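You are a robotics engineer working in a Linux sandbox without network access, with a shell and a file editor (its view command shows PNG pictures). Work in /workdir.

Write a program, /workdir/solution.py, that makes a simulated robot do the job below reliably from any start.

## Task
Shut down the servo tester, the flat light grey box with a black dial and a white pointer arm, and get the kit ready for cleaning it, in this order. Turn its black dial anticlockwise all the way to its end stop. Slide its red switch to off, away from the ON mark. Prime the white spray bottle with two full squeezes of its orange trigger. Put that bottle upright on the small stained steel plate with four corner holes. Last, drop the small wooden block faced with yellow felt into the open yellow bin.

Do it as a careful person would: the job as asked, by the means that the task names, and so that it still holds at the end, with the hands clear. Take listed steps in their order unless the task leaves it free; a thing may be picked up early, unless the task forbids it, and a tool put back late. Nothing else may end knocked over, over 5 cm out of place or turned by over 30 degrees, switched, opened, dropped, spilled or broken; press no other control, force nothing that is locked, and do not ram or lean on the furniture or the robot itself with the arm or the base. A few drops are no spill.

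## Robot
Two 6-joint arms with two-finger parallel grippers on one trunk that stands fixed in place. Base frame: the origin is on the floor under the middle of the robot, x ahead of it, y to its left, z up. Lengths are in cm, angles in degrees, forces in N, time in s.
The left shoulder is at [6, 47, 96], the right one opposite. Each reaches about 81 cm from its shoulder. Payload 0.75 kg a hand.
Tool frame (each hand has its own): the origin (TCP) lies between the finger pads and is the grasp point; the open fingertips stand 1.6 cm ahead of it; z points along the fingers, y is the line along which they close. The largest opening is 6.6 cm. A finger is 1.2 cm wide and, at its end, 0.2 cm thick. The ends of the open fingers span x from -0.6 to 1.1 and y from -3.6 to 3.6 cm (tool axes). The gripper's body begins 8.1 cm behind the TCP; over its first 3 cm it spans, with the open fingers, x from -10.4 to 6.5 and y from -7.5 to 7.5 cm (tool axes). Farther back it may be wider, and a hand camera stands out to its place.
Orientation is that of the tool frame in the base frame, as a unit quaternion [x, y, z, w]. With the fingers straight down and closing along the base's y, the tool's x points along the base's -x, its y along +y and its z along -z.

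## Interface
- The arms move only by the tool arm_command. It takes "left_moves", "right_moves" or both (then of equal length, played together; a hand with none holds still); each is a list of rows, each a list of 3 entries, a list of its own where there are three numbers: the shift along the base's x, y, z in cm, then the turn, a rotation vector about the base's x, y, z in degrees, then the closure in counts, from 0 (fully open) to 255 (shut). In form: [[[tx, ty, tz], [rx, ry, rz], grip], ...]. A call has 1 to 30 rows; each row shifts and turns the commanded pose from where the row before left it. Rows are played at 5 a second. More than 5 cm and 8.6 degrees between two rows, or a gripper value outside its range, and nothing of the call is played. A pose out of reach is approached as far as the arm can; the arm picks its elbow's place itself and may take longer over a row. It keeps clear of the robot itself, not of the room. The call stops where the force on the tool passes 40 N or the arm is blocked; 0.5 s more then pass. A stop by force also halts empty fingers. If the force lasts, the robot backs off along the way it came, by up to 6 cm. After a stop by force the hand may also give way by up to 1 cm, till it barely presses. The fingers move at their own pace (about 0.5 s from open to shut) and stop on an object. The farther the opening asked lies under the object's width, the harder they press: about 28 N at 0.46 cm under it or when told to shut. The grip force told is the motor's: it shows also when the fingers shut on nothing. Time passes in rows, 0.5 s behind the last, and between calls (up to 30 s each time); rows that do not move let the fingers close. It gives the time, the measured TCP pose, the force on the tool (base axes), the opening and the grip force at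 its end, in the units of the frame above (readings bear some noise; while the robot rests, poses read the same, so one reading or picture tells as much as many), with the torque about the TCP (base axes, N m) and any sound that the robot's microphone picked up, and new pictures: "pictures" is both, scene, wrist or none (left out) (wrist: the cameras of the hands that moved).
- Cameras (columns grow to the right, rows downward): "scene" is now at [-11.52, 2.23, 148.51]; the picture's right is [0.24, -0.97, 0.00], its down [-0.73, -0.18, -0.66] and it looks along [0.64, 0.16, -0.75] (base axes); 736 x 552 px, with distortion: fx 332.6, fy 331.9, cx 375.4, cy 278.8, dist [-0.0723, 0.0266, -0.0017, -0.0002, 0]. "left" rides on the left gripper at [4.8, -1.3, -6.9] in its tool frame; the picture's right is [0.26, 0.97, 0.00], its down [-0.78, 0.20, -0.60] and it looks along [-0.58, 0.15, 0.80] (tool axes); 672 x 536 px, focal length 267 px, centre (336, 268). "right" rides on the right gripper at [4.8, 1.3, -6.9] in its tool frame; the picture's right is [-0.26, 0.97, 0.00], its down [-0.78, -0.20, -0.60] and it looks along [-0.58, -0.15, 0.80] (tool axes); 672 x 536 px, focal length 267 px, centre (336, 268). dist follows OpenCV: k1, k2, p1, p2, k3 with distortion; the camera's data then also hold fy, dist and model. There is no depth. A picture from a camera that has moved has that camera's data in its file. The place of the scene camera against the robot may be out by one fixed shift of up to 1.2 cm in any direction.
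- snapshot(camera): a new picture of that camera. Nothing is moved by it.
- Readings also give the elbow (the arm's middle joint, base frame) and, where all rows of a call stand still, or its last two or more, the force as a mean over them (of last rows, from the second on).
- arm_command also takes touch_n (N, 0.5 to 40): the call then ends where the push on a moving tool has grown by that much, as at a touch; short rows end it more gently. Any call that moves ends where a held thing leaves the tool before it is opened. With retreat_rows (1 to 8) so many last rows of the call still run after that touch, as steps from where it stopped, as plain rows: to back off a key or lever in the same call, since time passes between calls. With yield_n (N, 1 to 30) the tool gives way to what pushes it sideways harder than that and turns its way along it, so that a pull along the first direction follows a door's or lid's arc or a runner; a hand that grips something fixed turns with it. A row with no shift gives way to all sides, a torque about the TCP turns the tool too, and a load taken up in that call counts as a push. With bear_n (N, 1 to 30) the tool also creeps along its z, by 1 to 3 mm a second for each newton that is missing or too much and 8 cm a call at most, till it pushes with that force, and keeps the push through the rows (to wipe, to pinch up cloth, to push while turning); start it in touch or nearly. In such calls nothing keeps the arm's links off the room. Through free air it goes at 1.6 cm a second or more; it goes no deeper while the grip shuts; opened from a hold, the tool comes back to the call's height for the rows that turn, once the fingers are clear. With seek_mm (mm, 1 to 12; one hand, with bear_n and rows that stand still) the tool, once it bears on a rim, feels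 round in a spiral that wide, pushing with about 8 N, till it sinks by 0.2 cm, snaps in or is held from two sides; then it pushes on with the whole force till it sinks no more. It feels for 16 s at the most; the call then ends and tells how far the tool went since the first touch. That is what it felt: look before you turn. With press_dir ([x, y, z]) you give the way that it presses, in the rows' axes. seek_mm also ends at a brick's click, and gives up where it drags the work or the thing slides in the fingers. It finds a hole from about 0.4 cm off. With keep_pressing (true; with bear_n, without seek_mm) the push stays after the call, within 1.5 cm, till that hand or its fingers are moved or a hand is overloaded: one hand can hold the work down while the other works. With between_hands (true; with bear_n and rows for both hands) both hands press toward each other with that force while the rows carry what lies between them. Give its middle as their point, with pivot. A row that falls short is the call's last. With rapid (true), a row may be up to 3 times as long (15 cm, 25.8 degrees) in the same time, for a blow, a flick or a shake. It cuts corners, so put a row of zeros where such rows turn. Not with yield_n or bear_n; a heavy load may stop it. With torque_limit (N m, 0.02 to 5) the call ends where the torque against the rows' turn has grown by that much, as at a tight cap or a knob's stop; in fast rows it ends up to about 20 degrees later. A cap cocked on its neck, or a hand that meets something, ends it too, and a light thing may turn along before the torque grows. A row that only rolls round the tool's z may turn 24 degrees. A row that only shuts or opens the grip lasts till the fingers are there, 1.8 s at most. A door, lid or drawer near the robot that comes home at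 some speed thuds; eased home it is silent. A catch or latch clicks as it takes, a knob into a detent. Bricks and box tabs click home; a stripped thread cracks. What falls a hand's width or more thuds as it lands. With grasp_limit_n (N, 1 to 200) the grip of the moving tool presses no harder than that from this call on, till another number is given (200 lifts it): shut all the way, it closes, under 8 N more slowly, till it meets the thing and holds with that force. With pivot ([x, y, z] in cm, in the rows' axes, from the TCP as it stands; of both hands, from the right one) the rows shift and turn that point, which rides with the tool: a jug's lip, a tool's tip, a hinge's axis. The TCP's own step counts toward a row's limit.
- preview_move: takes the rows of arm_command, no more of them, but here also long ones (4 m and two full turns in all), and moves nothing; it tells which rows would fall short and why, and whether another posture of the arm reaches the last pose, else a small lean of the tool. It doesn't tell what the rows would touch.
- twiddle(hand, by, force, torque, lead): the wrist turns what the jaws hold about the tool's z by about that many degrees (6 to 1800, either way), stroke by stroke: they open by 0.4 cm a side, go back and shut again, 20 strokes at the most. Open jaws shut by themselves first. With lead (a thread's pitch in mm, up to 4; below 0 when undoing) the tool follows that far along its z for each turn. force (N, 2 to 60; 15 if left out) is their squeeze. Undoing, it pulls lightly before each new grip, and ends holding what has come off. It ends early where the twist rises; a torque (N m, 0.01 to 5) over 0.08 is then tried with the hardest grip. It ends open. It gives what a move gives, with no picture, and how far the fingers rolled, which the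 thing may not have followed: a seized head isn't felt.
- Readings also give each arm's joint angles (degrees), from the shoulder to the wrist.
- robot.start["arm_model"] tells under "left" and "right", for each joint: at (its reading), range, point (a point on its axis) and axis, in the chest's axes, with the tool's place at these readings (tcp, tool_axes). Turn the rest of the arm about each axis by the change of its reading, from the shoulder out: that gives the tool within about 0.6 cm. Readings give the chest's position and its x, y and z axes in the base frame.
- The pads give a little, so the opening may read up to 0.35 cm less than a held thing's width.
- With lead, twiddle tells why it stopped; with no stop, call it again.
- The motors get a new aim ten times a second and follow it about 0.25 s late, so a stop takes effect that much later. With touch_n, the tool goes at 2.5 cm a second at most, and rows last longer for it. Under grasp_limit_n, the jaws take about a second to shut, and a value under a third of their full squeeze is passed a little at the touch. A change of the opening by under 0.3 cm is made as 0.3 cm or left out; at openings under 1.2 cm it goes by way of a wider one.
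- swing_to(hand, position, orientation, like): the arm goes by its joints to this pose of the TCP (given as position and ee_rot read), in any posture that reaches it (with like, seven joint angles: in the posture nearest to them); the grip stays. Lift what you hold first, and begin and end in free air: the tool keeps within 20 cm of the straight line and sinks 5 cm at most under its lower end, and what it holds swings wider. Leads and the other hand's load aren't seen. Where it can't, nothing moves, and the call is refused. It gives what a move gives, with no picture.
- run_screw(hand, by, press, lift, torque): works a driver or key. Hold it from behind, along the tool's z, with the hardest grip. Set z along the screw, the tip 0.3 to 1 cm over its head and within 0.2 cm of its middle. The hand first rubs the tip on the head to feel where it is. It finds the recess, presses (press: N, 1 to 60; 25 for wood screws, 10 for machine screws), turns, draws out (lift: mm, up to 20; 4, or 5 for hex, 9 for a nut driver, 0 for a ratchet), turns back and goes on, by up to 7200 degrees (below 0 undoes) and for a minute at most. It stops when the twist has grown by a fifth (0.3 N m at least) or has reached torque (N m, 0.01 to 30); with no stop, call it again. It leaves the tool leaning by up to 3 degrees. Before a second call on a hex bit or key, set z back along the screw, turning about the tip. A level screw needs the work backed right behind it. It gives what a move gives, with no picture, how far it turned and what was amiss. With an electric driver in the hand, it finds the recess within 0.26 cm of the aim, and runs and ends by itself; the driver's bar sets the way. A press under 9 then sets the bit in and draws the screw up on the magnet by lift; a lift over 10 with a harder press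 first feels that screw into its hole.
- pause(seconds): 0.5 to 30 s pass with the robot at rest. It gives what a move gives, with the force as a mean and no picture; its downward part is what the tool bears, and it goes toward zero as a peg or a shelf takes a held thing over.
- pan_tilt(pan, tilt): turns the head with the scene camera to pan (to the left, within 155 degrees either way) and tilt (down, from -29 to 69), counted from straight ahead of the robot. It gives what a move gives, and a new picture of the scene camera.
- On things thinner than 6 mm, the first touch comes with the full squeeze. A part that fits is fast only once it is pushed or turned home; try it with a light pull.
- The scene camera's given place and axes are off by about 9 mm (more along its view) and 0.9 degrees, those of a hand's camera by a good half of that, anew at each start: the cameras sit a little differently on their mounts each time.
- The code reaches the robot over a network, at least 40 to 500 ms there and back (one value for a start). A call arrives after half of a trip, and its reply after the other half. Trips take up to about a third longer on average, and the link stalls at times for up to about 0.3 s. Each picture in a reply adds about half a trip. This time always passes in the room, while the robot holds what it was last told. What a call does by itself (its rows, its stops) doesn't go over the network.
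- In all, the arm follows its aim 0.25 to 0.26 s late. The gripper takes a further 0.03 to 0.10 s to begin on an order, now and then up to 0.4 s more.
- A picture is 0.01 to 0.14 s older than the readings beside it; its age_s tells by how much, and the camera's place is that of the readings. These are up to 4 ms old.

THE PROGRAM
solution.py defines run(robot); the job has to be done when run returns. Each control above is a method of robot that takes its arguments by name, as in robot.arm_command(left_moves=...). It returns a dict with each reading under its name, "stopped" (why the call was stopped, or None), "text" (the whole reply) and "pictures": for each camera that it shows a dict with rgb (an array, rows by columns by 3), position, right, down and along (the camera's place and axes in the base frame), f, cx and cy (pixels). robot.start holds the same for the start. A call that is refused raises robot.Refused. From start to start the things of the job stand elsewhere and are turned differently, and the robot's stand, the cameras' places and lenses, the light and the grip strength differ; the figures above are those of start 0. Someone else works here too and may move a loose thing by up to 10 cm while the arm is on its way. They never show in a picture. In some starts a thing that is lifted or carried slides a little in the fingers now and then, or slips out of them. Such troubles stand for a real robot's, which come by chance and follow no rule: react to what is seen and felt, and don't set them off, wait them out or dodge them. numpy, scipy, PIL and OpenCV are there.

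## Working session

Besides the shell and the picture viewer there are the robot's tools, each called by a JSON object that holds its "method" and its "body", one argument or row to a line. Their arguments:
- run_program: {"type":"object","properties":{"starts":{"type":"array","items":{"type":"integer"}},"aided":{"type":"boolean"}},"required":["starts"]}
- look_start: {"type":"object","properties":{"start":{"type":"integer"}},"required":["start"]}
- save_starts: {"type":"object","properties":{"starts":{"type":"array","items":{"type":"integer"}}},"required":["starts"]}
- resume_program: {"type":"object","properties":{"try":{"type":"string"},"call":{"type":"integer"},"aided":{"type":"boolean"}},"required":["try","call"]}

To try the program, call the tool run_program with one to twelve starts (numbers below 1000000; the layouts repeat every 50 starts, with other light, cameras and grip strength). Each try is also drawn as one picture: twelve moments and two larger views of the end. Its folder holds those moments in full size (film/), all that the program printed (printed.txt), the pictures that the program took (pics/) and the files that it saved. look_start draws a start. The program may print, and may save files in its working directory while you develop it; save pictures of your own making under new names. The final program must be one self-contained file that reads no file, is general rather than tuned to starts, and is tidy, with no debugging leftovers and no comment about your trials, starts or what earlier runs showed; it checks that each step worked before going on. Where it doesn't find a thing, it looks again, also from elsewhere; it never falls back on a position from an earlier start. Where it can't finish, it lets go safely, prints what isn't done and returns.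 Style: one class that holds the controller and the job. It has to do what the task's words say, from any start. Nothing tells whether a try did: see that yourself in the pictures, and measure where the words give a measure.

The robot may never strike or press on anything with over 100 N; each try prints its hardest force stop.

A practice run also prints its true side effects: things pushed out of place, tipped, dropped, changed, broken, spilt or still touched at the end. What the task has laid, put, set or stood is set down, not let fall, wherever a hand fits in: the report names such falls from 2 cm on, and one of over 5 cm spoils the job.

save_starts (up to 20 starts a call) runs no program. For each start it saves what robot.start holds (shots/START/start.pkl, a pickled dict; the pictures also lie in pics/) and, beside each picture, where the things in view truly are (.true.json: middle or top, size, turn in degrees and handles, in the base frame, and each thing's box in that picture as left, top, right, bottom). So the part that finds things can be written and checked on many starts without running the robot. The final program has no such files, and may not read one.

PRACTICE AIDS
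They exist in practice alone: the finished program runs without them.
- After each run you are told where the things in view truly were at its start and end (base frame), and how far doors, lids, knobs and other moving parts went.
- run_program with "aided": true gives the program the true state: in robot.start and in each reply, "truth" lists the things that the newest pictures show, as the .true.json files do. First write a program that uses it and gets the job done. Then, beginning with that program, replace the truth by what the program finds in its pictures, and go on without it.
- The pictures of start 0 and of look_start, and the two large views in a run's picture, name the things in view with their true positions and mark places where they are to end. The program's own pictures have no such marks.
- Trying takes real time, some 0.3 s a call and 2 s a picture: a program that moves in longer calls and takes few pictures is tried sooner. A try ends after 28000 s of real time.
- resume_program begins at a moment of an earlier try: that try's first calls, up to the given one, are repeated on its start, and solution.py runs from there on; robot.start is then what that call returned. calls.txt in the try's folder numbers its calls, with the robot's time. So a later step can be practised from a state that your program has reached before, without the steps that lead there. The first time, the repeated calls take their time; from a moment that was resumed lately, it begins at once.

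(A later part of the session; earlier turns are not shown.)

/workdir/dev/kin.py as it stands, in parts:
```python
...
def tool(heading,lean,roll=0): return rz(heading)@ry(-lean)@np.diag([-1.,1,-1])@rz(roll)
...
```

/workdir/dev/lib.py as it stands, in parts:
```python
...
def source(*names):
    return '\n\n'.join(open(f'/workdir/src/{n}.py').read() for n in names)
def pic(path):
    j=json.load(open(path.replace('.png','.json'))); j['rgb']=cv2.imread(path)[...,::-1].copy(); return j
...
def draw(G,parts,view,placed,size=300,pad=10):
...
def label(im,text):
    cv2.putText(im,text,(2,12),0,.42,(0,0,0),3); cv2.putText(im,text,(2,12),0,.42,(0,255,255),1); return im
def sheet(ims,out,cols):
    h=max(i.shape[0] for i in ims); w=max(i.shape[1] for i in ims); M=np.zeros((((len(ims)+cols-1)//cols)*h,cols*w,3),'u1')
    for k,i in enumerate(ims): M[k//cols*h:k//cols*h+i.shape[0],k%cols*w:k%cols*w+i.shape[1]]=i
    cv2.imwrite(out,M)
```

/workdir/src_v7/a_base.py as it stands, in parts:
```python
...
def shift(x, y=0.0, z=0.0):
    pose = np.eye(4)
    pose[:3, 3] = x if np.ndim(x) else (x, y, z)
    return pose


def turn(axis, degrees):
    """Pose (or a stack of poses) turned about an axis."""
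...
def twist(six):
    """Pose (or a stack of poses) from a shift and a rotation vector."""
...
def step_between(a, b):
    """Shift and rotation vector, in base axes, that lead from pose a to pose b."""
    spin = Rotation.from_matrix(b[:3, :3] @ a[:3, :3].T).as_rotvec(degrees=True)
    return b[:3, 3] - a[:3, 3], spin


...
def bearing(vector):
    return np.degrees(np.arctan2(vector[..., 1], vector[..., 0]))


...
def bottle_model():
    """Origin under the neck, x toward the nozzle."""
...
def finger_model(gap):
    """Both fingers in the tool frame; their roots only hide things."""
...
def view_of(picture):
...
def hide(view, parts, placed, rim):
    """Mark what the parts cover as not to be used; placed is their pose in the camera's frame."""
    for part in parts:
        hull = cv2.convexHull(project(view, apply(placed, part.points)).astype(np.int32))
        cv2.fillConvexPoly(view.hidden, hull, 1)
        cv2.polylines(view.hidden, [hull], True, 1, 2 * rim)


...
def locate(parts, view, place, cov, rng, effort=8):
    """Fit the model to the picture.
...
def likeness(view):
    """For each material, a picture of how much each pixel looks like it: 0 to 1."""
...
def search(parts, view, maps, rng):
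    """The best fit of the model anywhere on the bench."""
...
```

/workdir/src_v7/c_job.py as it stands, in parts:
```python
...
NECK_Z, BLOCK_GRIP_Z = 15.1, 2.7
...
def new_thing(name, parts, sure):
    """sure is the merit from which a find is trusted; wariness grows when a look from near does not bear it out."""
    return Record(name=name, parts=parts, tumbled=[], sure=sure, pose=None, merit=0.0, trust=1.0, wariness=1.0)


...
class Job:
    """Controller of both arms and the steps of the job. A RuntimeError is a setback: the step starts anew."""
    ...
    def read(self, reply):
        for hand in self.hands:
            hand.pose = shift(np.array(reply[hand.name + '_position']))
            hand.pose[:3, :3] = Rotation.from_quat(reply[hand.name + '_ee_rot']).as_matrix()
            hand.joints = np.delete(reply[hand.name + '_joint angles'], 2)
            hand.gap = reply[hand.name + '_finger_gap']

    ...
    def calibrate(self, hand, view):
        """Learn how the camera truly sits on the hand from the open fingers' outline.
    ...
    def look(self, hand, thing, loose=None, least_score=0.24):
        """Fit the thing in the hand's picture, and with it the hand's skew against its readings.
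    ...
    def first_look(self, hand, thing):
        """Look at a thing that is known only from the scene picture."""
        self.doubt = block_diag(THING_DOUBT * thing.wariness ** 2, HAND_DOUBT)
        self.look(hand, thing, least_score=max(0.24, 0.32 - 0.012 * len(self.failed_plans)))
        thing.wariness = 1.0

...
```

View /workdir/m.png

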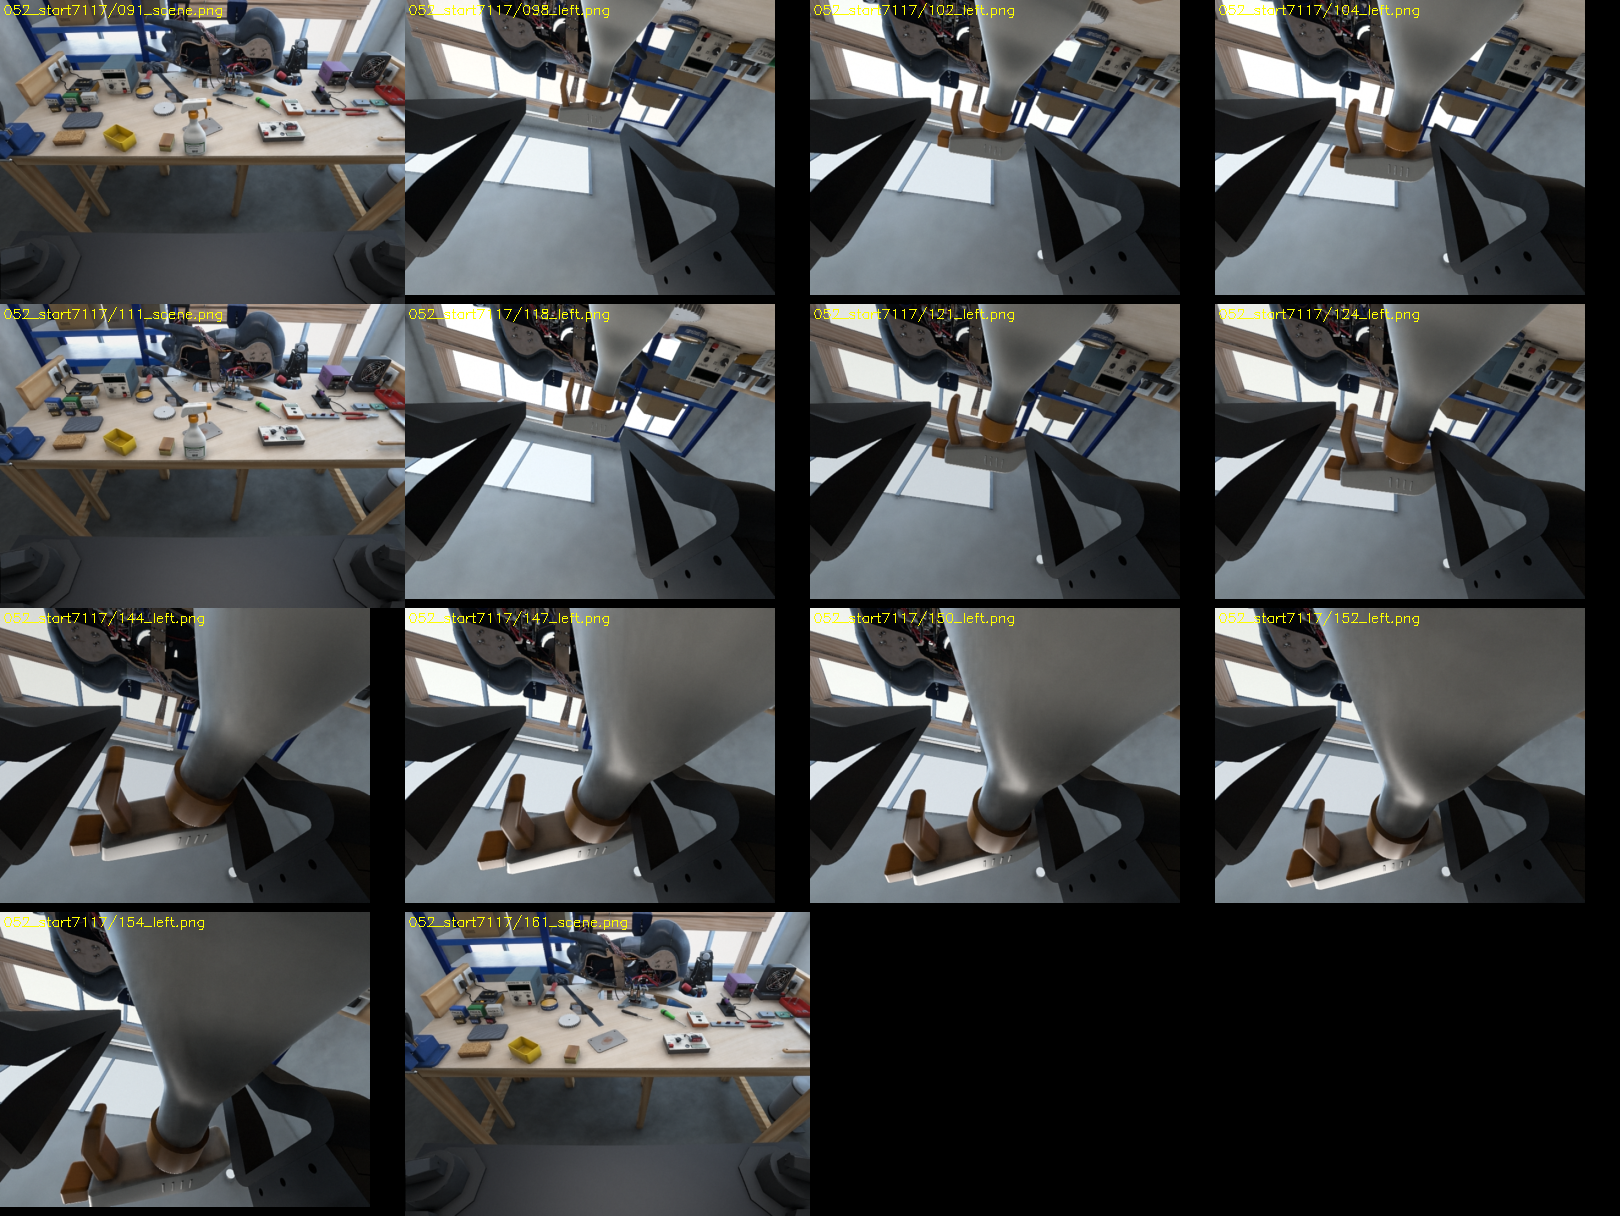

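```bash
cd /workdir && grep -n "^def " src/a_base.py | tr '\n' ';' | cut -c1-1500; echo; sed -n '/^# How a material differs/,/^# Each material/p' src/a_base.py; sed -n '/^def view_of/,/^def likeness/p' src/a_base.py; cat runs/052_start7117/pics/144_left.json | head -c 700; sed -n 1,60p dev/lib.py
```

```text
21:def shift(x, y=0.0, z=0.0):;27:def turn(axis, degrees):;36:def twist(six):;45:def about(point, pose):;49:def step_between(a, b):;55:def between(a, b, share):;63:def straight(poses, pace):;73:def apply(pose, points):;77:def bearing(vector):;81:def wrap(degrees, period=360):;85:def tool_pose(position, heading, lean):;116:def solid(points, material):;122:def slab(x, y, z, material, radius=0.0):;130:def lathe(x, y, rings, material, power=2.0):;138:def prism(profile, half_width, material):;150:def tester_model(slid=0.0):;165:def bottle_model():;181:def plate_model():;186:def block_model(roll=0):;197:def bin_model():;202:def finger_model(gap):;215:def view_of(picture):;228:def project(view, points):;240:def sample(image, pixels):;246:def hide(view, parts, placed, rim):;254:def first_hit(parts, eye, targets):;265:def outline(parts, view, placed, count):;298:def edge_strength(step, weights):;304:def find_edges(view, pixels, normals, weights, reach):;316:def refine(parts, view, place, cov, state, reaches):;338:def locate(parts, view, place, cov, rng, effort=8):;362:def bench_grid(step):;366:def likeness(view):;377:def colour_merit(parts, view, maps, pose, shifts, rng, count=24):;396:def settle_on(parts, view, maps, pose, rng, effort):;415:def search(parts, view, maps, rng):;431:def dial_mark(view, placed):;443:def switch_travel(view, placed, rng):;450:def bin_filled(view, placed, paleness):;

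# How a material differs from what lies round it (or from another one), as weights on log red, green and blue.
# Any other material shows by contrast of whatever kind.
CONTRAST = {'black': (-0.6, -0.6, -0.6), 'panel': (-6, 0, 6.5), 'red': (1.6, -1.6, 0),
            'orange': (1.6, 0, -1.6), 'yellow': (0, 2, -2.3), ('wood', 'felt'): (6, -6, 0),
            ('shaded wood', 'lit felt'): (6, -6, 0), ('lit felt', 'shaded wood'): (-6, 6, 0)}

# Each material's colour against the bench's (brightness, red over green, green over blue), with its spread.
def view_of(picture):
    pose = shift(np.array(picture['position'], float))
    axes = np.array([picture['right'], picture['down'], picture['along']]).T
    pose[:3, :3] = Rotation.from_matrix(axes).as_matrix()
    smooth = cv2.GaussianBlur(picture['rgb'].astype(np.float32), (0, 0), 0.7)
    hidden = np.ones(smooth.shape[:2], np.uint8)
    hidden[4:-4, 4:-4] = 0
    return Record(log=np.log(smooth + 15), hidden=hidden, pose=pose,
                  focus=np.array([picture['f'], picture.get('fy', picture['f'])]),
                  centre=np.array([picture['cx'], picture['cy']]),
                  dist=np.array(picture.get('dist', np.zeros(5)), float))


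def project(view, points):
    """Pixels of points that are given in the camera's frame."""
    depth = np.maximum(points[..., 2], 0.5)
    x, y = points[..., 0] / depth, points[..., 1] / depth
    if view.dist.any():
        k1, k2, p1, p2, k3 = view.dist
        r = np.minimum(x * x + y * y, 3)
        x, y = x * k + 2 * p1 * x * y + p2 * (r + 2 * x * x), y * k + p1 * (r + 2 * y * y) + 2 * p2 * x * y
    return np.stack([x, y], -1) * view.focus + view.centre


def sample(image, pixels):
    grid = np.atleast_2d(pixels[..., 0]).astype(np.float32), np.atleast_2d(pixels[..., 1]).astype(np.float32)
    values = cv2.remap(image, *grid, cv2.INTER_LINEAR, borderMode=cv2.BORDER_REPLICATE)
    return values.reshape(pixels.shape[:-1] + image.shape[2:])


def hide(view, parts, placed, rim):
    """Mark what the parts cover as not to be used; placed is their pose in the camera's frame."""
    for part in parts:
        hull = cv2.convexHull(project(view, apply(placed, part.points)).astype(np.int32))
        cv2.fillConvexPoly(view.hidden, hull, 1)
        cv2.polylines(view.hidden, [hull], True, 1, 2 * rim)


def first_hit(parts, eye, targets):
    """Number of the part that the ray from the eye through each target meets first, or -1."""
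    depth = np.full((len(parts) + 1, len(targets)), 1e9)
    for i, part in enumerate(parts):
        slope = (targets - eye) @ part.planes[:, :3].T
        meet = -(part.planes[:, :3] @ eye + part.planes[:, 3]) / np.where(abs(slope) < 1e-9, 1e-9, slope)
        near, far = np.where(slope < 0, meet, 0).max(1), np.where(slope >= 0, meet, np.inf).min(1)
        depth[i + 1] = np.where(near < far, near, np.inf)
    return depth.argmin(0) - 1


def outline(parts, view, placed, count):
    """Points on the model's visible edges, their outward directions in the picture and their contrasts."""
    edges = [np.zeros((1, 9))]
    for i, part in enumerate(parts):
        corners = apply(placed, part.points)
        if part.material and corners[:, 2].min() > 0.6:
            pixels = project(view, corners)
            a = cv2.convexHull(pixels.astype(np.float32), returnPoints=False).ravel()
            b = np.roll(a, -1)
            edges.append(np.c_[part.points[a], part.points[b], pixels[b] - pixels[a], np.full(len(a), i)])
    edges = np.vstack(edges)
    size = np.array(view.hidden.shape[::-1])
    lengths = norm(edges[:, 6:8], axis=1) + 1e-9
    ends = np.cumsum(lengths)
    along = np.arange(0.5, ends[-1], 1.5)
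    k = np.searchsorted(ends, along)
    share = ((ends[k] - along) / lengths[k])[:, None]
    points = edges[k, :3] * share + edges[k, 3:6] * (1 - share)
    chosen = np.flatnonzero((abs(project(view, apply(placed, points)) - size / 2) < size / 2).all(1))
    chosen = chosen[::len(chosen) // count + 1]
    k, points = k[chosen], points[chosen]
    normals = edges[k][:, [7, 6]] * [1, -1] / lengths[k, None]
    owner = edges[k, 8].astype(int)
    pixel = (np.c_[normals, np.zeros(len(k))] * apply(placed, points)[:, 2:] / view.focus[0]) @ placed[:3, :3]
    eye = inv(placed)[:3, 3]
    inside, outside = first_hit(parts, eye, points - 0.5 * pixel), first_hit(parts, eye, points + pixel)
    materials = np.array([part.material or '' for part in parts] + [''])
    keep = (inside == owner) & (outside < owner) & (materials[outside] != materials[owner])
    weights = np.array([[CONTRAST.get((inner, outer), CONTRAST.get(inner, (0, 0, 0))) for outer in materials]
                        for inner in materials], np.float32)
    return points[keep], normals[keep], weights[owner[keep], outside[keep]]


def edge_strength(step, weights):
    """How well the steps in log colour, inside minus outside, suit the contrasts: -1 to 1."""
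    plain = 0.6 * abs(step).sum(-1) + 3 * abs(step[..., 0] - step[..., 2])
    return np.tanh(1.5 * np.where(weights.any(-1), (step * weights).sum(-1), plain))


def find_edges(view, pixels, normals, weights, reach):
    """Distance to the likeliest edge along each normal, and its strength."""
    offsets = np.arange(-reach - 2, reach + 3.0)
    profile = sample(view.log, pixels[:, None] + offsets[:, None] * normals[:, None])
    response = edge_strength(0.1 * (profile[:, :-2] - profile[:, 2:]), weights[:, None])
    before, peak, after, offsets = response[:, :-2], response[:, 1:-1], response[:, 2:], offsets[2:-2]
    strength = np.where((peak >= before) & (peak > after), np.tanh(10 * peak.clip(0)), 0)
    best = np.arange(len(pixels)), (strength * np.exp(-(offsets / reach) ** 2)).argmax(1)
    bend = np.minimum((before - 2 * peak + after)[best], -1e-7)
    return offsets[best[1]] + np.clip(0.5 * (before - after)[best] / bend, -0.5, 0.5), strength[best]


def refine(parts, view, place, cov, state, reaches):
    """Pull the model's outline onto the picture's edges, against a prior of zero mean."""
    prior, nudges = inv(cov), 0.01 * np.eye(len(cov))
    for reach in reaches:
        points, normals, weights = outline(parts, view, place(state), 500)
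        pixels = project(view, apply(place(state), points))
        seen = sample(view.hidden, pixels) == 0 if len(points) else np.zeros(0, bool)
        if seen.sum() < 15:
            return Record(state=state, cov=cov, score=0.0, seen=0.0)
        points, normals, weights, pixels = points[seen], normals[seen], weights[seen], pixels[seen]
        miss, strength = find_edges(view, pixels, normals, weights, reach)
        slope = ((project(view, apply(place(state + nudges), points)) - pixels) * normals).sum(-1).T / 0.01
        change = np.zeros(len(cov))
        for scale in np.geomspace(reach, max(reach / 4, 0.7), 4):
            weight = 0.1 * strength ** 2 / (1 + ((miss - slope @ change) / scale) ** 2) ** 2
            information = slope.T @ (slope * weight[:, None]) + prior
            change = np.linalg.solve(information, slope.T @ (weight * miss) - prior @ state)
        state = state + change
    score = np.mean(strength * np.exp(-((miss - slope @ change) / 1.5) ** 2))
    return Record(state=state, cov=inv(information), score=score, seen=seen.mean())


def locate(parts, view, place, cov, rng, effort=8):
    """Fit the model to the picture.

    place maps states, expected to have zero mean and covariance cov, to poses in the camera's frame.
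    Random states are tried in ever narrower swarms, and the best are refined.
    """
    size, root = len(cov), np.linalg.cholesky(cov)
    points, normals, weights = outline(parts, view, place(np.zeros(size)), 160)
    if len(points) < 10:
        return Record(state=np.zeros(size), cov=cov, score=0.0, seen=0.0)
    states = np.zeros((effort, size))
    for scale in (1, 0.4, 0.15):
        swarm = states[:, None] + scale * rng.standard_normal((effort, 160, size)) @ root.T
        pixels = project(view, apply(place(swarm.reshape(-1, size)), points))
        blur = np.clip(0.25 * np.median(pixels[:160].std(0)), 1.5, 8)
        step = sample(view.log, pixels - blur * normals) - sample(view.log, pixels + blur * normals)
        merit = np.where(sample(view.hidden, pixels), 0.25, edge_strength(step, weights))
        merit = merit.mean(1).reshape(effort, -1)
        states = swarm[np.arange(effort), merit.argmax(1)]
    best = states[np.argsort(-merit.max(1))[:(effort + 2) // 3]]
    reaches = (6, 4, 3, 2, 2) if effort > 1 else (4, 3, 2)
    return max((refine(parts, view, place, cov, state, reaches) for state in best), key=lambda fit: fit.score)


def bench_grid(step):
    return np.array([(x, y, BENCH_Z) for x in np.arange(18, 85, step) for y in np.arange(-62, 62, step)])


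def likeness(view):
{"position": [42.72, 2.49, 101.57], "right": [-0.0989, 0.9563, -0.2752], "down": [-0.5583, 0.1756, 0.8109], "along": [0.8237, 0.2339, 0.5165], "f": 267.1, "cx": 336.0, "cy": 268.0, "age_s": 0.038}import sys,json,pickle,glob,os,time
import numpy as np, cv2
np.set_printoptions(linewidth=200,suppress=True,precision=2)
def source(*names):
    return '\n\n'.join(open(f'/workdir/src/{n}.py').read() for n in names)
def pic(path):
    j=json.load(open(path.replace('.png','.json'))); j['rgb']=cv2.imread(path)[...,::-1].copy(); return j
def truth(s):
    th={}
    for c in ['left','right','scene']:
        for t in json.load(open(f'/workdir/shots/{s}/pics/000_{c}.true.json'))['things']: th[t['name']]=t
    return th
NAMES=dict(tester='servo tester',bottle='flux remover bottle',plate='steel plate',block='felt block',bin='parts bin')
def true_pose(G,th,name):
    shift,turn=G['shift'],G['turn']
    if name=='tester' and 'servo tester' not in th:
        c=th['servo dial']['centre']; return shift(c[0]+.6,c[1]-3.9,90)
    t=th[NAMES[name]]; T=shift(t['centre'][0],t['centre'][1],90)
    if name=='tester': return T@turn('z',t['yaw']+90)
    if name=='bottle': return T@turn('z',t['yaw']+180)@shift(-.8)
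    return T@turn('z',t['yaw'])
def draw(G,parts,view,placed,size=300,pad=10):
    P,N,W=G['outline'](parts,view,placed,700); uv=G['project'](view,G['apply'](placed,P)); h,w=view.log.shape[:2]
    uv=uv[(uv>0).all(1)&(uv<[w,h]).all(1)]
    rgb=(np.exp(view.log)-15).clip(0,255); rgb[view.hidden>0]=rgb[view.hidden>0]*[1,1,.5]+[0,0,60]; rgb=rgb.astype('u1')
    if len(uv)<2: uv=np.array([[0,0],[w,h]])
    l,t=np.maximum(uv.min(0)-pad,0).astype(int); r,b=np.minimum(uv.max(0)+pad,[w,h]).astype(int); S=size/max(r-l,b-t)
    im=cv2.resize(rgb[t:b,l:r,::-1],None,fx=S,fy=S,interpolation=cv2.INTER_CUBIC)
    for p in uv: cv2.circle(im,tuple(((p-[l,t]+.5)*S).astype(int).tolist()),0,(0,255,0),-1)
    return im
def label(im,text):
    cv2.putText(im,text,(2,12),0,.42,(0,0,0),3); cv2.putText(im,text,(2,12),0,.42,(0,255,255),1); return im
def sheet(ims,out,cols):
    h=max(i.shape[0] for i in ims); w=max(i.shape[1] for i in ims); M=np.zeros((((len(ims)+cols-1)//cols)*h,cols*w,3),'u1')
    for k,i in enumerate(ims): M[k//cols*h:k//cols*h+i.shape[0],k%cols*w:k%cols*w+i.shape[1]]=i
    cv2.imwrite(out,M)
```

```bash
cd /workdir && cat > dev/t_leave.py <<'E'
import sys; sys.path.insert(0,'/workdir/dev')
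import lib,pickle
G={}; exec(lib.source('a_base','b_arm','c_job').split('class Job')[0],G); globals().update(G)
p='runs/052_start7117/pics/'
rng=np.random.default_rng(0)
axes=np.array([[0.26,0.97,0],[-0.78,0.2,-0.6],[-0.58,0.15,0.8]]).T
given=shift(4.8,-1.3,-6.9); given[:3,:3]=Rotation.from_matrix(axes).as_matrix()
views={n:view_of(lib.pic(p+'%03d_left.png'%n)) for n in (0,98,102,104,118,121,124,144,147,150,152,154)}
mean=Record(**vars(views[0])|{'log':np.mean([views[n].log for n in (0,98,102,104,118,121)],axis=0)}); fits=[]
for depth in (-1.3,-.45,.45,1.3):
    seed=given@shift(0,0,depth)
    f=locate(finger_model(6.59),mean,lambda s:inv(seed@twist(s)),np.diag([.4,.4,.3,.5,.5,.5])**2,rng); fits.append((f.score,seed@twist(f.state)))
mount=max(fits,key=lambda f:f[0])[1]; print('mount',step_between(given,mount),max(f[0] for f in fits))
pose=shift(47.5,2.9,90)@turn('z',-88); parts=bottle_model(); ims=[]
for n in list(views)[1:]:
    v=views[n]; tool=v.pose@inv(given); hide(v,finger_model(6.59),inv(mount),7)
    best=None
    for it in range(4):
        held=inv(tool)@pose; neck=held@shift(0,0,NECK_Z)
        f=locate(parts,v,lambda s:inv(mount)@neck@twist(s)@shift(0,0,-NECK_Z),np.diag(np.array([1,1,.8,5,5,5])/(1+it))**2,rng,60)
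        if not best or f.score>best[0].score: best=f,tool@neck@twist(f.state)@shift(0,0,-NECK_Z); pose=best[1]
    f,pose=best
    print(n,'score %.2f seen %.2f'%(f.score,f.seen),'tool',tool[:3,3],'neck',(pose@shift(0,0,NECK_Z))[:3,3],'foot',pose[:3,3],'up',pose[:2,2]*57,'yaw %.0f'%bearing(pose[:2,0]),'neck in tool',(inv(tool)@pose@shift(0,0,NECK_Z))[:3,3])
    ims.append(lib.label(lib.draw(G,parts,v,inv(tool@mount)@pose,380,25),'%d %.2f'%(n,f.score)))
lib.sheet(ims,'m.png',4)
E
rm -f m.png; OMP_NUM_THREADS=1 python dev/t_leave.py
```

```text
mount (array([-0.14,  1.01, -0.66]), array([-0.2 ,  0.2 , -0.39])) 0.9110253493295069
98 score 0.61 seen 0.99 tool [ 35.24   2.93 105.69] neck [ 47.85   5.47 103.59] foot [47.04  5.13 88.51] up [3.06 1.28] yaw -88 neck in tool [ 1.53  1.98 12.79]
102 score 0.65 seen 0.97 tool [ 40.69   3.64 104.72] neck [ 48.03   5.46 103.96] foot [47.2   5.13 88.89] up [3.1  1.25] yaw -87 neck in tool [0.15 1.62 7.42]
104 score 0.64 seen 0.93 tool [ 44.31   3.65 105.  ] neck [ 47.94   5.36 104.13] foot [47.19  5.01 89.06] up [2.85 1.33] yaw -87 neck in tool [0.54 1.56 3.76]
118 score 0.62 seen 0.97 tool [ 35.77   3.24 106.04] neck [ 47.76   6.4  104.07] foot [47.07  6.05 88.99] up [2.62 1.32] yaw -87 neck in tool [ 1.4   2.8  12.17]
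121 score 0.67 seen 0.94 tool [ 42.61   4.21 105.42] neck [ 47.84   6.15 104.33] foot [47.11  5.75 89.26] up [2.76 1.5 ] yaw -86 neck in tool [0.74 1.67 5.38]
124 score 0.60 seen 0.85 tool [ 46.17   4.06 105.69] neck [ 47.98   5.9  104.43] foot [47.01  5.47 89.36] up [3.65 1.6 ] yaw -86 neck in tool [1.1  1.72 2.02]
144 score 0.38 seen 0.79 tool [ 49.8    4.49 105.83] neck [ 47.12   6.44 104.51] foot [46.18  6.85 89.44] up [ 3.57 -1.55] yaw -98 neck in tool [ 1.45  2.2  -2.41]
147 score 0.43 seen 0.82 tool [ 49.81   4.8  104.56] neck [ 47.2    6.75 104.6 ] foot [46.71  7.2  89.51] up [ 1.82 -1.71] yaw -100 neck in tool [ 0.08  2.16 -2.44]
150 score 0.41 seen 0.86 tool [ 49.68   5.88 103.86] neck [ 46.87   7.6  104.57] foot [46.61  7.09 89.48] up [0.96 1.94] yaw -99 neck in tool [-0.59  1.94 -2.7 ]
152 score 0.43 seen 0.91 tool [ 49.78   6.1  103.28] neck [ 46.96   7.6  104.59] foot [46.82  7.16 89.5 ] up [0.51 1.66] yaw -99 neck in tool [-1.18  1.71 -2.75]
154 score 0.40 seen 0.91 tool [ 47.59   6.02 103.  ] neck [ 44.79   7.34 104.85] foot [46.49  7.11 89.85] up [-6.44  0.85] yaw -95 neck in tool [-1.7   1.51 -2.8 ]
```

View /workdir/m.png

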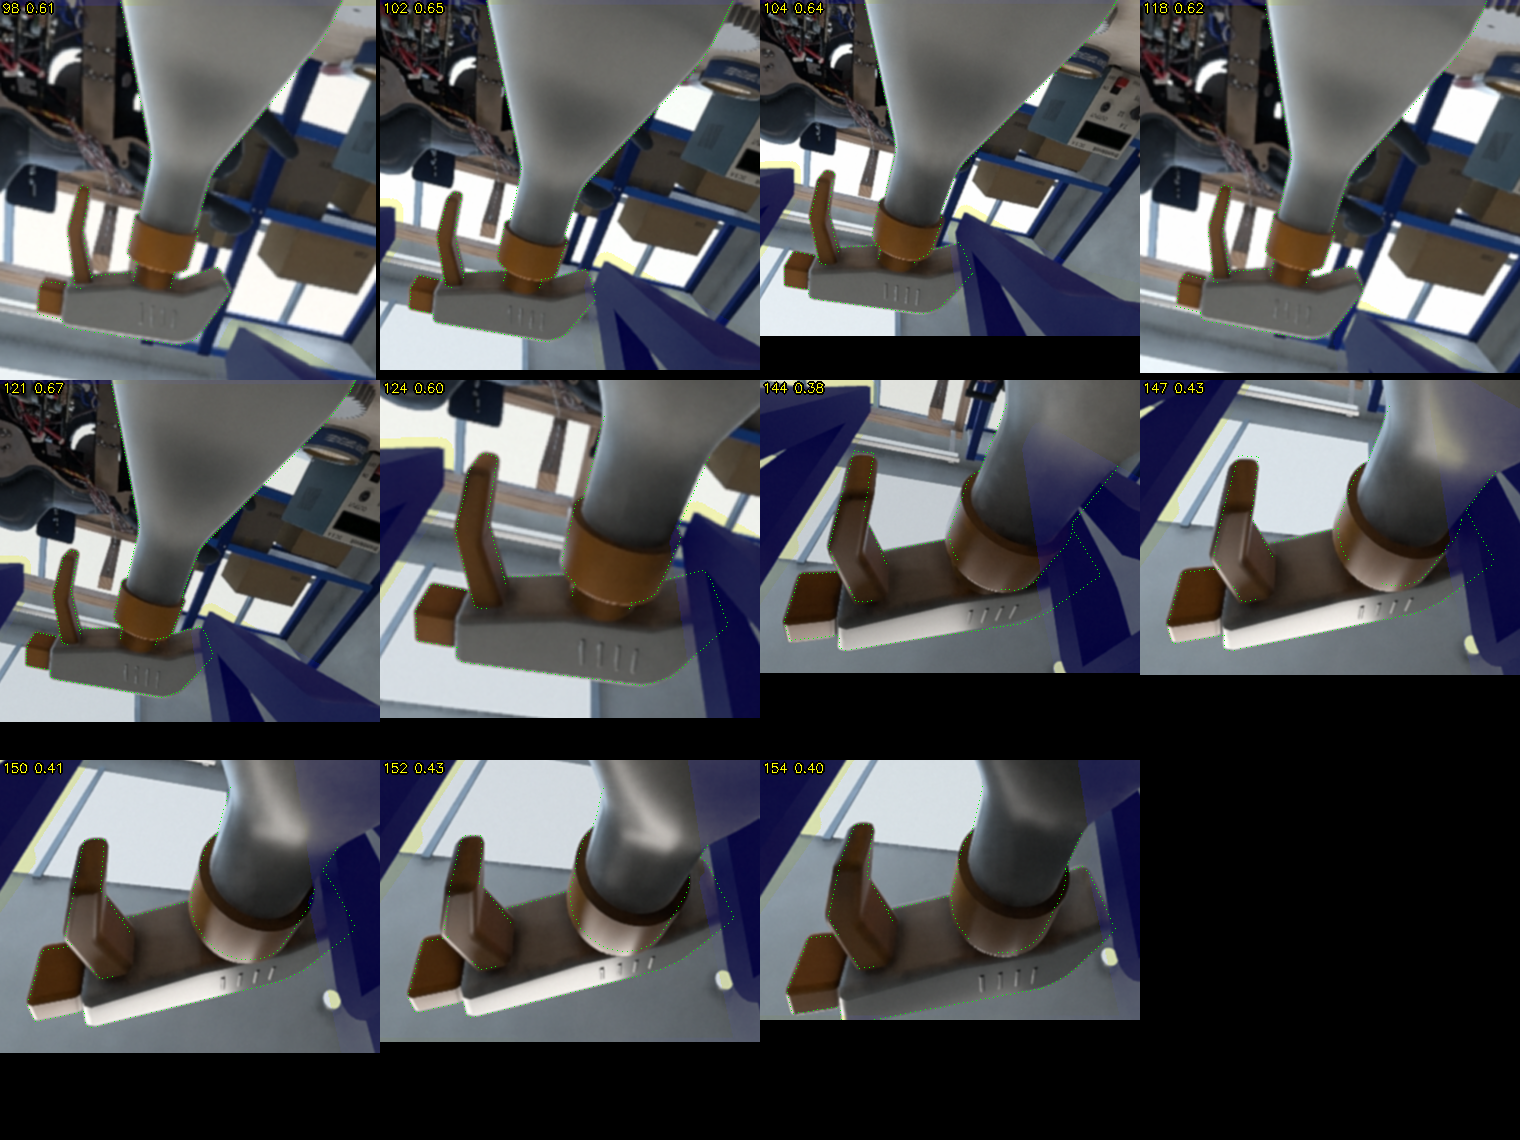

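```bash
cd /workdir && sed -n '/^def finger_model/,/^# ---/p' src/a_base.py && cat > dev/t_mount.py <<'E'
import sys; sys.path.insert(0,'/workdir/dev')
import lib,pickle
G={}; exec(lib.source('a_base','b_arm','c_job').split('class Job')[0],G); globals().update(G)
p='runs/052_start7117/pics/'
axes=np.array([[0.26,0.97,0],[-0.78,0.2,-0.6],[-0.58,0.15,0.8]]).T
given=shift(4.8,-1.3,-6.9); given[:3,:3]=Rotation.from_matrix(axes).as_matrix()
N=(0,98,102,104,118,121)
views=[view_of(lib.pic(p+'%03d_left.png'%n)) for n in N]; ims=[]
for k in range(1,7):
    mean=Record(**vars(views[0])|{'log':np.mean([v.log for v in views[:k]],axis=0)}); out=[]
    for s in range(6):
        rng=np.random.default_rng(s); fits=[]
        for depth in (-1.3,-.45,.45,1.3):
            seed=given@shift(0,0,depth)
            f=locate(finger_model(6.59),mean,lambda s:inv(seed@twist(s)),np.diag([.4,.4,.3,.5,.5,.5])**2,rng); fits.append((f.score,seed@twist(f.state)))
        sc,m=max(fits,key=lambda f:f[0]); out.append('%.2f %s'%(sc,(inv(given)@m)[:3,3].round(1)))
    print(N[k-1],' | '.join(out))
E
OMP_NUM_THREADS=1 python dev/t_mount.py
```

```text
def finger_model(gap):
    """Both fingers in the tool frame; their roots only hide things."""
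    sections = ((1.6, (-0.2, 0.77), (0.01, 0.16)), (-3.8, (-2.1, 1.83), (0.52, 2.58)))
    blades = [solid([(x, side * (gap / 2 + y), z) for z, xs, ys in sections for x in xs for y in ys],
                    'finger') for side in (-1, 1)]
    roots = [slab((-2.2, 2), sorted(side * (gap / 2 + y) for y in (0.4, 4.2)), (-8, -3.3), None)
             for side in (-1, 1)]
    return blades + roots


# ---------------------------------------------------------------- pictures
0 0.82 [ 0.9  0.7 -0.3] | 0.82 [ 0.9  0.7 -0.3] | 0.82 [ 0.9  0.7 -0.3] | 0.82 [ 0.9  0.7 -0.3] | 0.82 [ 0.9  0.7 -0.3] | 0.82 [ 0.9  0.7 -0.3]
98 0.89 [ 0.9  0.7 -0.3] | 0.89 [ 0.9  0.7 -0.3] | 0.89 [ 0.9  0.7 -0.3] | 0.89 [ 0.9  0.7 -0.3] | 0.89 [ 0.9  0.7 -0.3] | 0.89 [ 0.9  0.7 -0.3]
102 0.90 [ 0.9  0.7 -0.3] | 0.90 [ 0.9  0.7 -0.3] | 0.90 [ 0.9  0.7 -0.3] | 0.90 [ 0.9  0.7 -0.3] | 0.90 [ 0.9  0.7 -0.3] | 0.90 [ 0.9  0.7 -0.3]
104 0.91 [ 0.9  0.7 -0.3] | 0.91 [ 0.9  0.7 -0.3] | 0.91 [ 0.9  0.7 -0.3] | 0.91 [ 0.9  0.7 -0.3] | 0.91 [ 0.9  0.7 -0.3] | 0.91 [ 0.9  0.7 -0.3]
118 0.91 [ 0.9  0.7 -0.3] | 0.91 [ 0.9  0.7 -0.3] | 0.91 [ 0.9  0.7 -0.3] | 0.91 [ 0.9  0.7 -0.3] | 0.91 [ 0.9  0.7 -0.3] | 0.91 [ 0.9  0.7 -0.3]
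121 0.91 [ 0.9  0.7 -0.3] | 0.91 [ 0.9  0.7 -0.3] | 0.91 [ 0.9  0.7 -0.3] | 0.91 [ 0.9  0.7 -0.3] | 0.91 [ 0.9  0.7 -0.3] | 0.91 [ 0.9  0.7 -0.3]
```

```bash
cd /workdir && cat > dev/t_look.py <<'E'
import sys; sys.path.insert(0,'/workdir/dev')
import lib
G={}; exec(lib.source('a_base','b_arm','c_job'),G); globals().update(G)
p='runs/052_start7117/pics/'
axes=np.array([[0.26,0.97,0],[-0.78,0.2,-0.6],[-0.58,0.15,0.8]]).T
given=shift(4.8,-1.3,-6.9); given[:3,:3]=Rotation.from_matrix(axes).as_matrix()
_l=locate; last=[]
def spy(*a):
    f=_l(*a); last.append(f); return f
G['locate']=spy
for scene,seq in ((91,(98,102,104)),(111,(118,121,124))):
  v=view_of(lib.pic(p+'%03d_scene.png'%scene)); f=search(bottle_model(),v,likeness(v),np.random.default_rng(0)); print('scene',f.pose[:3,3],bearing(f.pose[:2,0]),f.merit); first=f.pose
  for s in range(8):
    j=Job.__new__(Job); j.rng=np.random.default_rng(s); j.failed_plans=[]; j.correct_scene=lambda *a,**k:None
    h=Record(name='left',gap=6.59,skew=np.eye(4),given_mount=given,open_pictures=[],load=None)
    j.calibrate(h,view_of(lib.pic(p+'000_left.png')))
    b=new_thing('bottle',bottle_model(),.18); b.pose=first; out=[]
    for k,n in enumerate(seq):
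        j.picture=lambda c:view_of(lib.pic(p+'%03d_left.png'%n))
        try: j.first_look(h,b) if k==0 else j.look(h,b)
        except RuntimeError as e: out.append('FAIL %.2f'%last[-1].score); break
        out.append('%.2f %s'%(max(last[-1].score,0),(inv(h.pose@h.skew)@b.pose@shift(0,0,NECK_Z))[:3,3].round(1)))
    print(' | '.join(out),np.concatenate(step_between(np.eye(4),h.skew)).round(1))
E
OMP_NUM_THREADS=1 python dev/t_look.py
```

```text
scene [49.76  4.53 90.  ] -88.69168327386117 0.38892831749440643
0.60 [ 1.4  2.  13. ] | 0.63 [0.1 1.6 7.5] | 0.62 [0.5 1.6 3.9] [-0.7 -0.3  0.2  0.7 -2.4  1. ]
0.59 [ 0.8  2.  14.9] | 0.31 [-0.6  1.9  9.2] | 0.59 [-0.2  1.6  5.8] [-0.2 -0.2 -0.   0.5 -1.9  1. ]
0.59 [ 1.4  2.  13. ] | 0.64 [0.1 1.6 7.5] | 0.62 [0.5 1.6 3.9] [-0.7 -0.3  0.2  0.7 -2.4  1. ]
0.59 [ 1.4  2.  13. ] | 0.64 [0.1 1.6 7.5] | 0.62 [0.5 1.6 3.9] [-0.7 -0.3  0.2  0.7 -2.4  0.9]
0.59 [ 0.8  2.  14.9] | 0.31 [-0.7  1.9  9.2] | 0.29 [-0.6  2.   5.2] [ 0.1 -0.3  0.3  0.  -0.5  0.8]
0.59 [ 1.4  2.  13. ] | 0.65 [0.1 1.6 7.5] | 0.62 [0.5 1.6 3.9] [-0.7 -0.3  0.2  0.7 -2.5  1. ]
0.60 [ 1.4  2.  13. ] | 0.63 [0.1 1.6 7.5] | 0.62 [0.5 1.6 3.9] [-0.7 -0.3  0.2  0.7 -2.5  0.9]
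0.59 [ 1.4  2.  13. ] | 0.63 [0.1 1.6 7.5] | 0.61 [0.4 1.6 3.9] [-0.7 -0.3  0.3  0.6 -2.4  0.9]
scene [49.76  4.52 90.  ] -88.69304624938694 0.38970694856065874
0.60 [ 1.3  2.8 12.4] | 0.65 [0.7 1.7 5.5] | 0.56 [1.1 1.7 2.2] [-0.6 -0.7  0.1  1.8 -2.1  1.2]
0.60 [ 1.3  2.8 12.4] | 0.65 [0.7 1.7 5.5] | 0.56 [1.1 1.7 2.2] [-0.6 -0.7  0.1  1.8 -2.1  1.2]
0.60 [ 1.2  2.8 12.6] | 0.64 [0.6 1.7 5.6] | 0.57 [1.  1.7 2.2] [-0.5 -0.5  0.2  1.4 -1.8  1.1]
0.60 [ 1.3  2.8 12.4] | 0.64 [0.7 1.7 5.5] | 0.57 [1.1 1.7 2.2] [-0.6 -0.7  0.1  1.8 -2.1  1.2]
0.60 [ 1.3  2.8 12.4] | 0.65 [0.7 1.7 5.5] | 0.57 [1.1 1.7 2.2] [-0.6 -0.7  0.1  1.8 -2.1  1.2]
0.62 [ 1.3  2.8 12.4] | 0.65 [0.7 1.7 5.5] | 0.57 [1.1 1.7 2.2] [-0.6 -0.7  0.1  1.8 -2.1  1.2]
0.60 [ 1.3  2.8 12.4] | 0.64 [0.7 1.7 5.5] | 0.56 [1.1 1.7 2.2] [-0.6 -0.7  0.1  1.8 -2.2  1.2]
0.61 [ 1.3  2.8 12.4] | 0.65 [0.7 1.7 5.5] | 0.56 [1.1 1.7 2.2] [-0.6 -0.7  0.1  1.8 -2.2  1.2]
```

```bash
cd /workdir && sed -e "s/out.append('%.2f %s'%(max(last\[-1\].score,0),/out.append('%.2f %s %s'%(max(last[-1].score,0),(inv(given)@h.mount)[:3,3].round(1),/" -e "s/for s in range(8)/for s in (0,1,4)/" dev/t_look.py > dev/t_look2.py && OMP_NUM_THREADS=1 python dev/t_look2.py | head -4
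cat > dev/t_mount2.py <<'E'
exec(open('/workdir/dev/t_mount.py').read().split('for k in range(1,7)')[0])
import collections
for k in (1,2,4,6):
    mean=Record(**vars(views[0])|{'log':np.mean([v.log for v in views[:k]],axis=0)})
    for depth in (-1.3,-.45,.45,1.3):
        c=collections.Counter()
        for s in range(20):
            rng=np.random.default_rng(s); seed=given@shift(0,0,depth)
            f=locate(finger_model(6.59),mean,lambda s:inv(seed@twist(s)),np.diag([.4,.4,.3,.5,.5,.5])**2,rng)
            c['%.2f/%.1f %s'%(f.score,f.seen,(inv(given)@seed@twist(f.state))[:3,3].round(1))]+=1
        print(k,depth,c.most_common(3))
E
OMP_NUM_THREADS=1 python dev/t_mount2.py
```

```text
scene [49.76  4.53 90.  ] -88.69168327386117 0.38892831749440643
0.60 [ 0.9  0.7 -0.3] [ 1.4  2.  13. ] | 0.63 [ 0.9  0.7 -0.3] [0.1 1.6 7.5] | 0.62 [ 0.9  0.7 -0.3] [0.5 1.6 3.9] [-0.7 -0.3  0.2  0.7 -2.4  1. ]
0.59 [0.8 0.  1.6] [ 0.8  2.  14.9] | 0.31 [ 0.9  0.7 -0.3] [-0.6  1.9  9.2] | 0.59 [0.8 0.  1.6] [-0.2  1.6  5.8] [-0.2 -0.2 -0.   0.5 -1.9  1. ]
0.59 [0.8 0.  1.6] [ 0.8  2.  14.9] | 0.31 [ 0.9  0.7 -0.3] [-0.7  1.9  9.2] | 0.29 [ 0.9  0.7 -0.3] [-0.6  2.   5.2] [ 0.1 -0.3  0.3  0.  -0.5  0.8]
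1 -1.3 [('0.82/1.0 [ 0.9  0.7 -0.3]', 4), ('0.31/1.0 [-0.  -0.4 -1.4]', 3), ('0.36/1.0 [ 0.3  1.  -1.1]', 3)]
1 -0.45 [('0.82/1.0 [ 0.9  0.7 -0.3]', 20)]
1 0.45 [('0.70/1.0 [0.6 0.2 0.7]', 6), ('0.81/1.0 [ 0.9  0.7 -0.2]', 4), ('0.71/1.0 [0.6 0.2 0.7]', 4)]
1 1.3 [('0.72/1.0 [0.5 0.2 0.8]', 9), ('0.75/1.0 [0.8 0.  1.6]', 7), ('0.70/1.0 [0.6 0.4 0.7]', 4)]
2 -1.3 [('0.47/1.0 [ 0.3  0.4 -0.7]', 10), ('0.56/1.0 [ 0.8  0.9 -1. ]', 5), ('0.67/1.0 [ 1.1  0.9 -0.7]', 3)]
2 -0.45 [('0.89/1.0 [ 0.9  0.7 -0.3]', 17), ('0.49/1.0 [ 0.4  0.7 -0.2]', 1), ('0.71/1.0 [0.6 0.4 0.6]', 1)]
2 0.45 [('0.72/1.0 [0.5 0.2 0.8]', 11), ('0.71/1.0 [0.6 0.4 0.7]', 3), ('0.88/1.0 [ 0.9  0.7 -0.3]', 2)]
2 1.3 [('0.79/1.0 [0.8 0.  1.6]', 10), ('0.73/1.0 [0.5 0.2 0.8]', 8), ('0.76/1.0 [1.2 0.4 0.8]', 1)]
4 -1.3 [('0.59/1.0 [ 0.8  0.9 -0.9]', 5), ('0.43/1.0 [ 0.2  0.5 -1.1]', 2), ('0.68/1.0 [ 1.1  0.9 -0.7]', 2)]
4 -0.45 [('0.91/1.0 [ 0.9  0.7 -0.3]', 14), ('0.48/1.0 [ 0.3  0.4 -0.6]', 5), ('0.71/1.0 [0.6 0.4 0.6]', 1)]
4 0.45 [('0.73/1.0 [0.5 0.2 0.8]', 14), ('0.77/1.0 [1.2 0.4 0.7]', 3), ('0.72/1.0 [0.6 0.4 0.7]', 2)]
4 1.3 [('0.79/1.0 [0.8 0.  1.6]', 11), ('0.74/1.0 [0.5 0.2 0.8]', 7), ('0.76/1.0 [1.2 0.4 0.8]', 1)]
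6 -1.3 [('0.44/1.0 [ 0.2  0.5 -1.2]', 7), ('0.45/1.0 [ 0.2  0.5 -1.2]', 3), ('0.59/1.0 [ 0.8  0.9 -0.9]', 3)]
6 -0.45 [('0.91/1.0 [ 0.9  0.7 -0.3]', 14), ('0.46/1.0 [ 0.4  0.7 -0.4]', 3), ('0.46/1.0 [ 0.3  0.3 -0.5]', 2)]
6 0.45 [('0.72/1.0 [0.6 0.4 0.7]', 10), ('0.72/1.0 [0.5 0.2 0.8]', 5), ('0.78/1.0 [1.2 0.4 0.7]', 3)]
6 1.3 [('0.79/1.0 [0.8 0.  1.6]', 13), ('0.73/1.0 [0.5 0.2 0.8]', 4), ('0.77/1.0 [1.2 0.4 0.8]', 1)]
```

```bash
cd /workdir && nproc && cat > dev/t_mount3.py <<'E'
import sys; sys.path.insert(0,'/workdir/dev')
import lib,glob,re,time,pickle
from multiprocessing import Pool
G={}; exec(lib.source('a_base','b_arm','c_job').split('class Job')[0],G); globals().update(G)
def given_of(side):
    s=1 if side=='left' else -1
    axes=np.array([[0.26*s,0.97,0],[-0.78,0.2*s,-0.6],[-0.58,0.15*s,0.8]]).T
    g=shift(4.8,-1.3*s,-6.9); g[:3,:3]=Rotation.from_matrix(axes).as_matrix(); return g
def fit(mean,seed,rng,sd=(.4,.4,.3,.5,.5,.5),effort=8):
    f=locate(finger_model(6.59),mean,lambda s:inv(seed@twist(s)),np.diag(sd)**2,rng,effort); return f.score,seed@twist(f.state)
best=lambda fits:max(fits,key=lambda f:f[0])
def old(mean,given,rng): return best([fit(mean,given@shift(0,0,d),rng) for d in (-1.3,-.45,.45,1.3)])
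def more(mean,given,rng): return best([fit(mean,given@shift(0,0,d),rng,effort=16) for d in np.linspace(-1.8,1.8,9)])
def wide(mean,given,rng): return best([fit(mean,given@shift(0,0,d),rng,(.55,.55,.3,.5,.5,.5),16) for d in np.linspace(-1.8,1.8,9)])
def heavy(mean,given,rng): return best([fit(mean,given@shift(x,y,d),rng) for d in np.linspace(-2,2,9) for x,y in ((0,0),(.6,.6),(-.6,.6),(.6,-.6),(-.6,-.6))])
def job(a):
    d,side=a; given=given_of(side); v=view_of(lib.pic(f'{d}/pics/000_{side}.png'))
    res={}
    for m,n in ((heavy,1),(old,4),(more,2),(wide,2)):
        t=time.process_time(); r=[m(v,given,np.random.default_rng(s)) for s in range(n)]
        res[m.__name__]=[(sc,(inv(given)@p)[:3,3]) for sc,p in r],(time.process_time()-t)/n
    return a,res
if __name__=='__main__':
    runs={re.search(r'start(\d+)',d).group(1):d for d in sorted(glob.glob('runs/*')) if glob.glob(d+'/pics/000_left.png')}
    print(len(runs),'starts')
    with Pool(4) as P: out=P.map(job,[(d,s) for d in list(runs.values())[-70:] for s in ('left','right')])
    pickle.dump(out,open('/tmp/m3.pkl','wb'))
    for m in ('heavy','old','more','wide'):
        bad=n=0
        for a,res in out:
            ref=best([x for r in res.values() for x in r[0]])
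            for sc,p in res[m][0]:
                n+=1; bad+=norm(p-ref[1])>.5
        print(m,bad,'of',n,'time %.1f'%np.mean([res[m][1] for a,res in out]))
    refs=[(a,best([x for r in res.values() for x in r[0]])) for a,res in out]
    P=np.array([r[1] for a,r in refs]); print('mean',P.mean(0),'sd',P.std(0),'scores',np.percentile([r[0] for a,r in refs],[0,5,25,50,95]))
    for a,r in sorted(refs,key=lambda x:-norm(x[1][1]))[:8]: print(a,'%.2f'%r[0],r[1])
E
OMP_NUM_THREADS=1 timeout 570 python dev/t_mount3.py
```

```text
2
118 starts
heavy 0 of 140 time 2.6
old 0 of 560 time 0.2
more 2 of 280 time 1.0
wide 2 of 280 time 1.0
mean [0.01 0.11 0.09] sd [0.32 0.3  0.53] scores [0.69 0.78 0.85 0.91 0.98]
('runs/052_start7105', 'left') 0.81 [-0.06  0.04  1.74]
('runs/051_start43', 'right') 0.84 [0.38 0.34 1.53]
('runs/042_start155', 'left') 0.82 [ 0.12  0.69 -1.28]
('runs/046_start33', 'right') 0.79 [0.9  0.76 0.47]
('runs/042_start124', 'right') 0.80 [ 0.02 -0.22  1.23]
('runs/052_start7117', 'left') 0.82 [ 0.96  0.69 -0.29]
('runs/046_start252', 'right') 0.93 [-0.46 -0.24  1.03]
('runs/043_start223', 'left') 0.85 [0.47 0.36 0.97]
```

```bash
cd /workdir && cat runs/04[0-7]*/log.txt | grep "load score" | grep true | awk '{print $5}' | python -c "
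import sys,numpy as np
a=np.array([float(x) for x in sys.stdin]); print(len(a),np.percentile(a,[0,1,2,5,10,25,50,90]),(a<=.3).sum(),(a<.4).sum())"
```

```text
311 [0.11  0.301 0.342 0.395 0.44  0.48  0.54  0.61 ] 4 16
```

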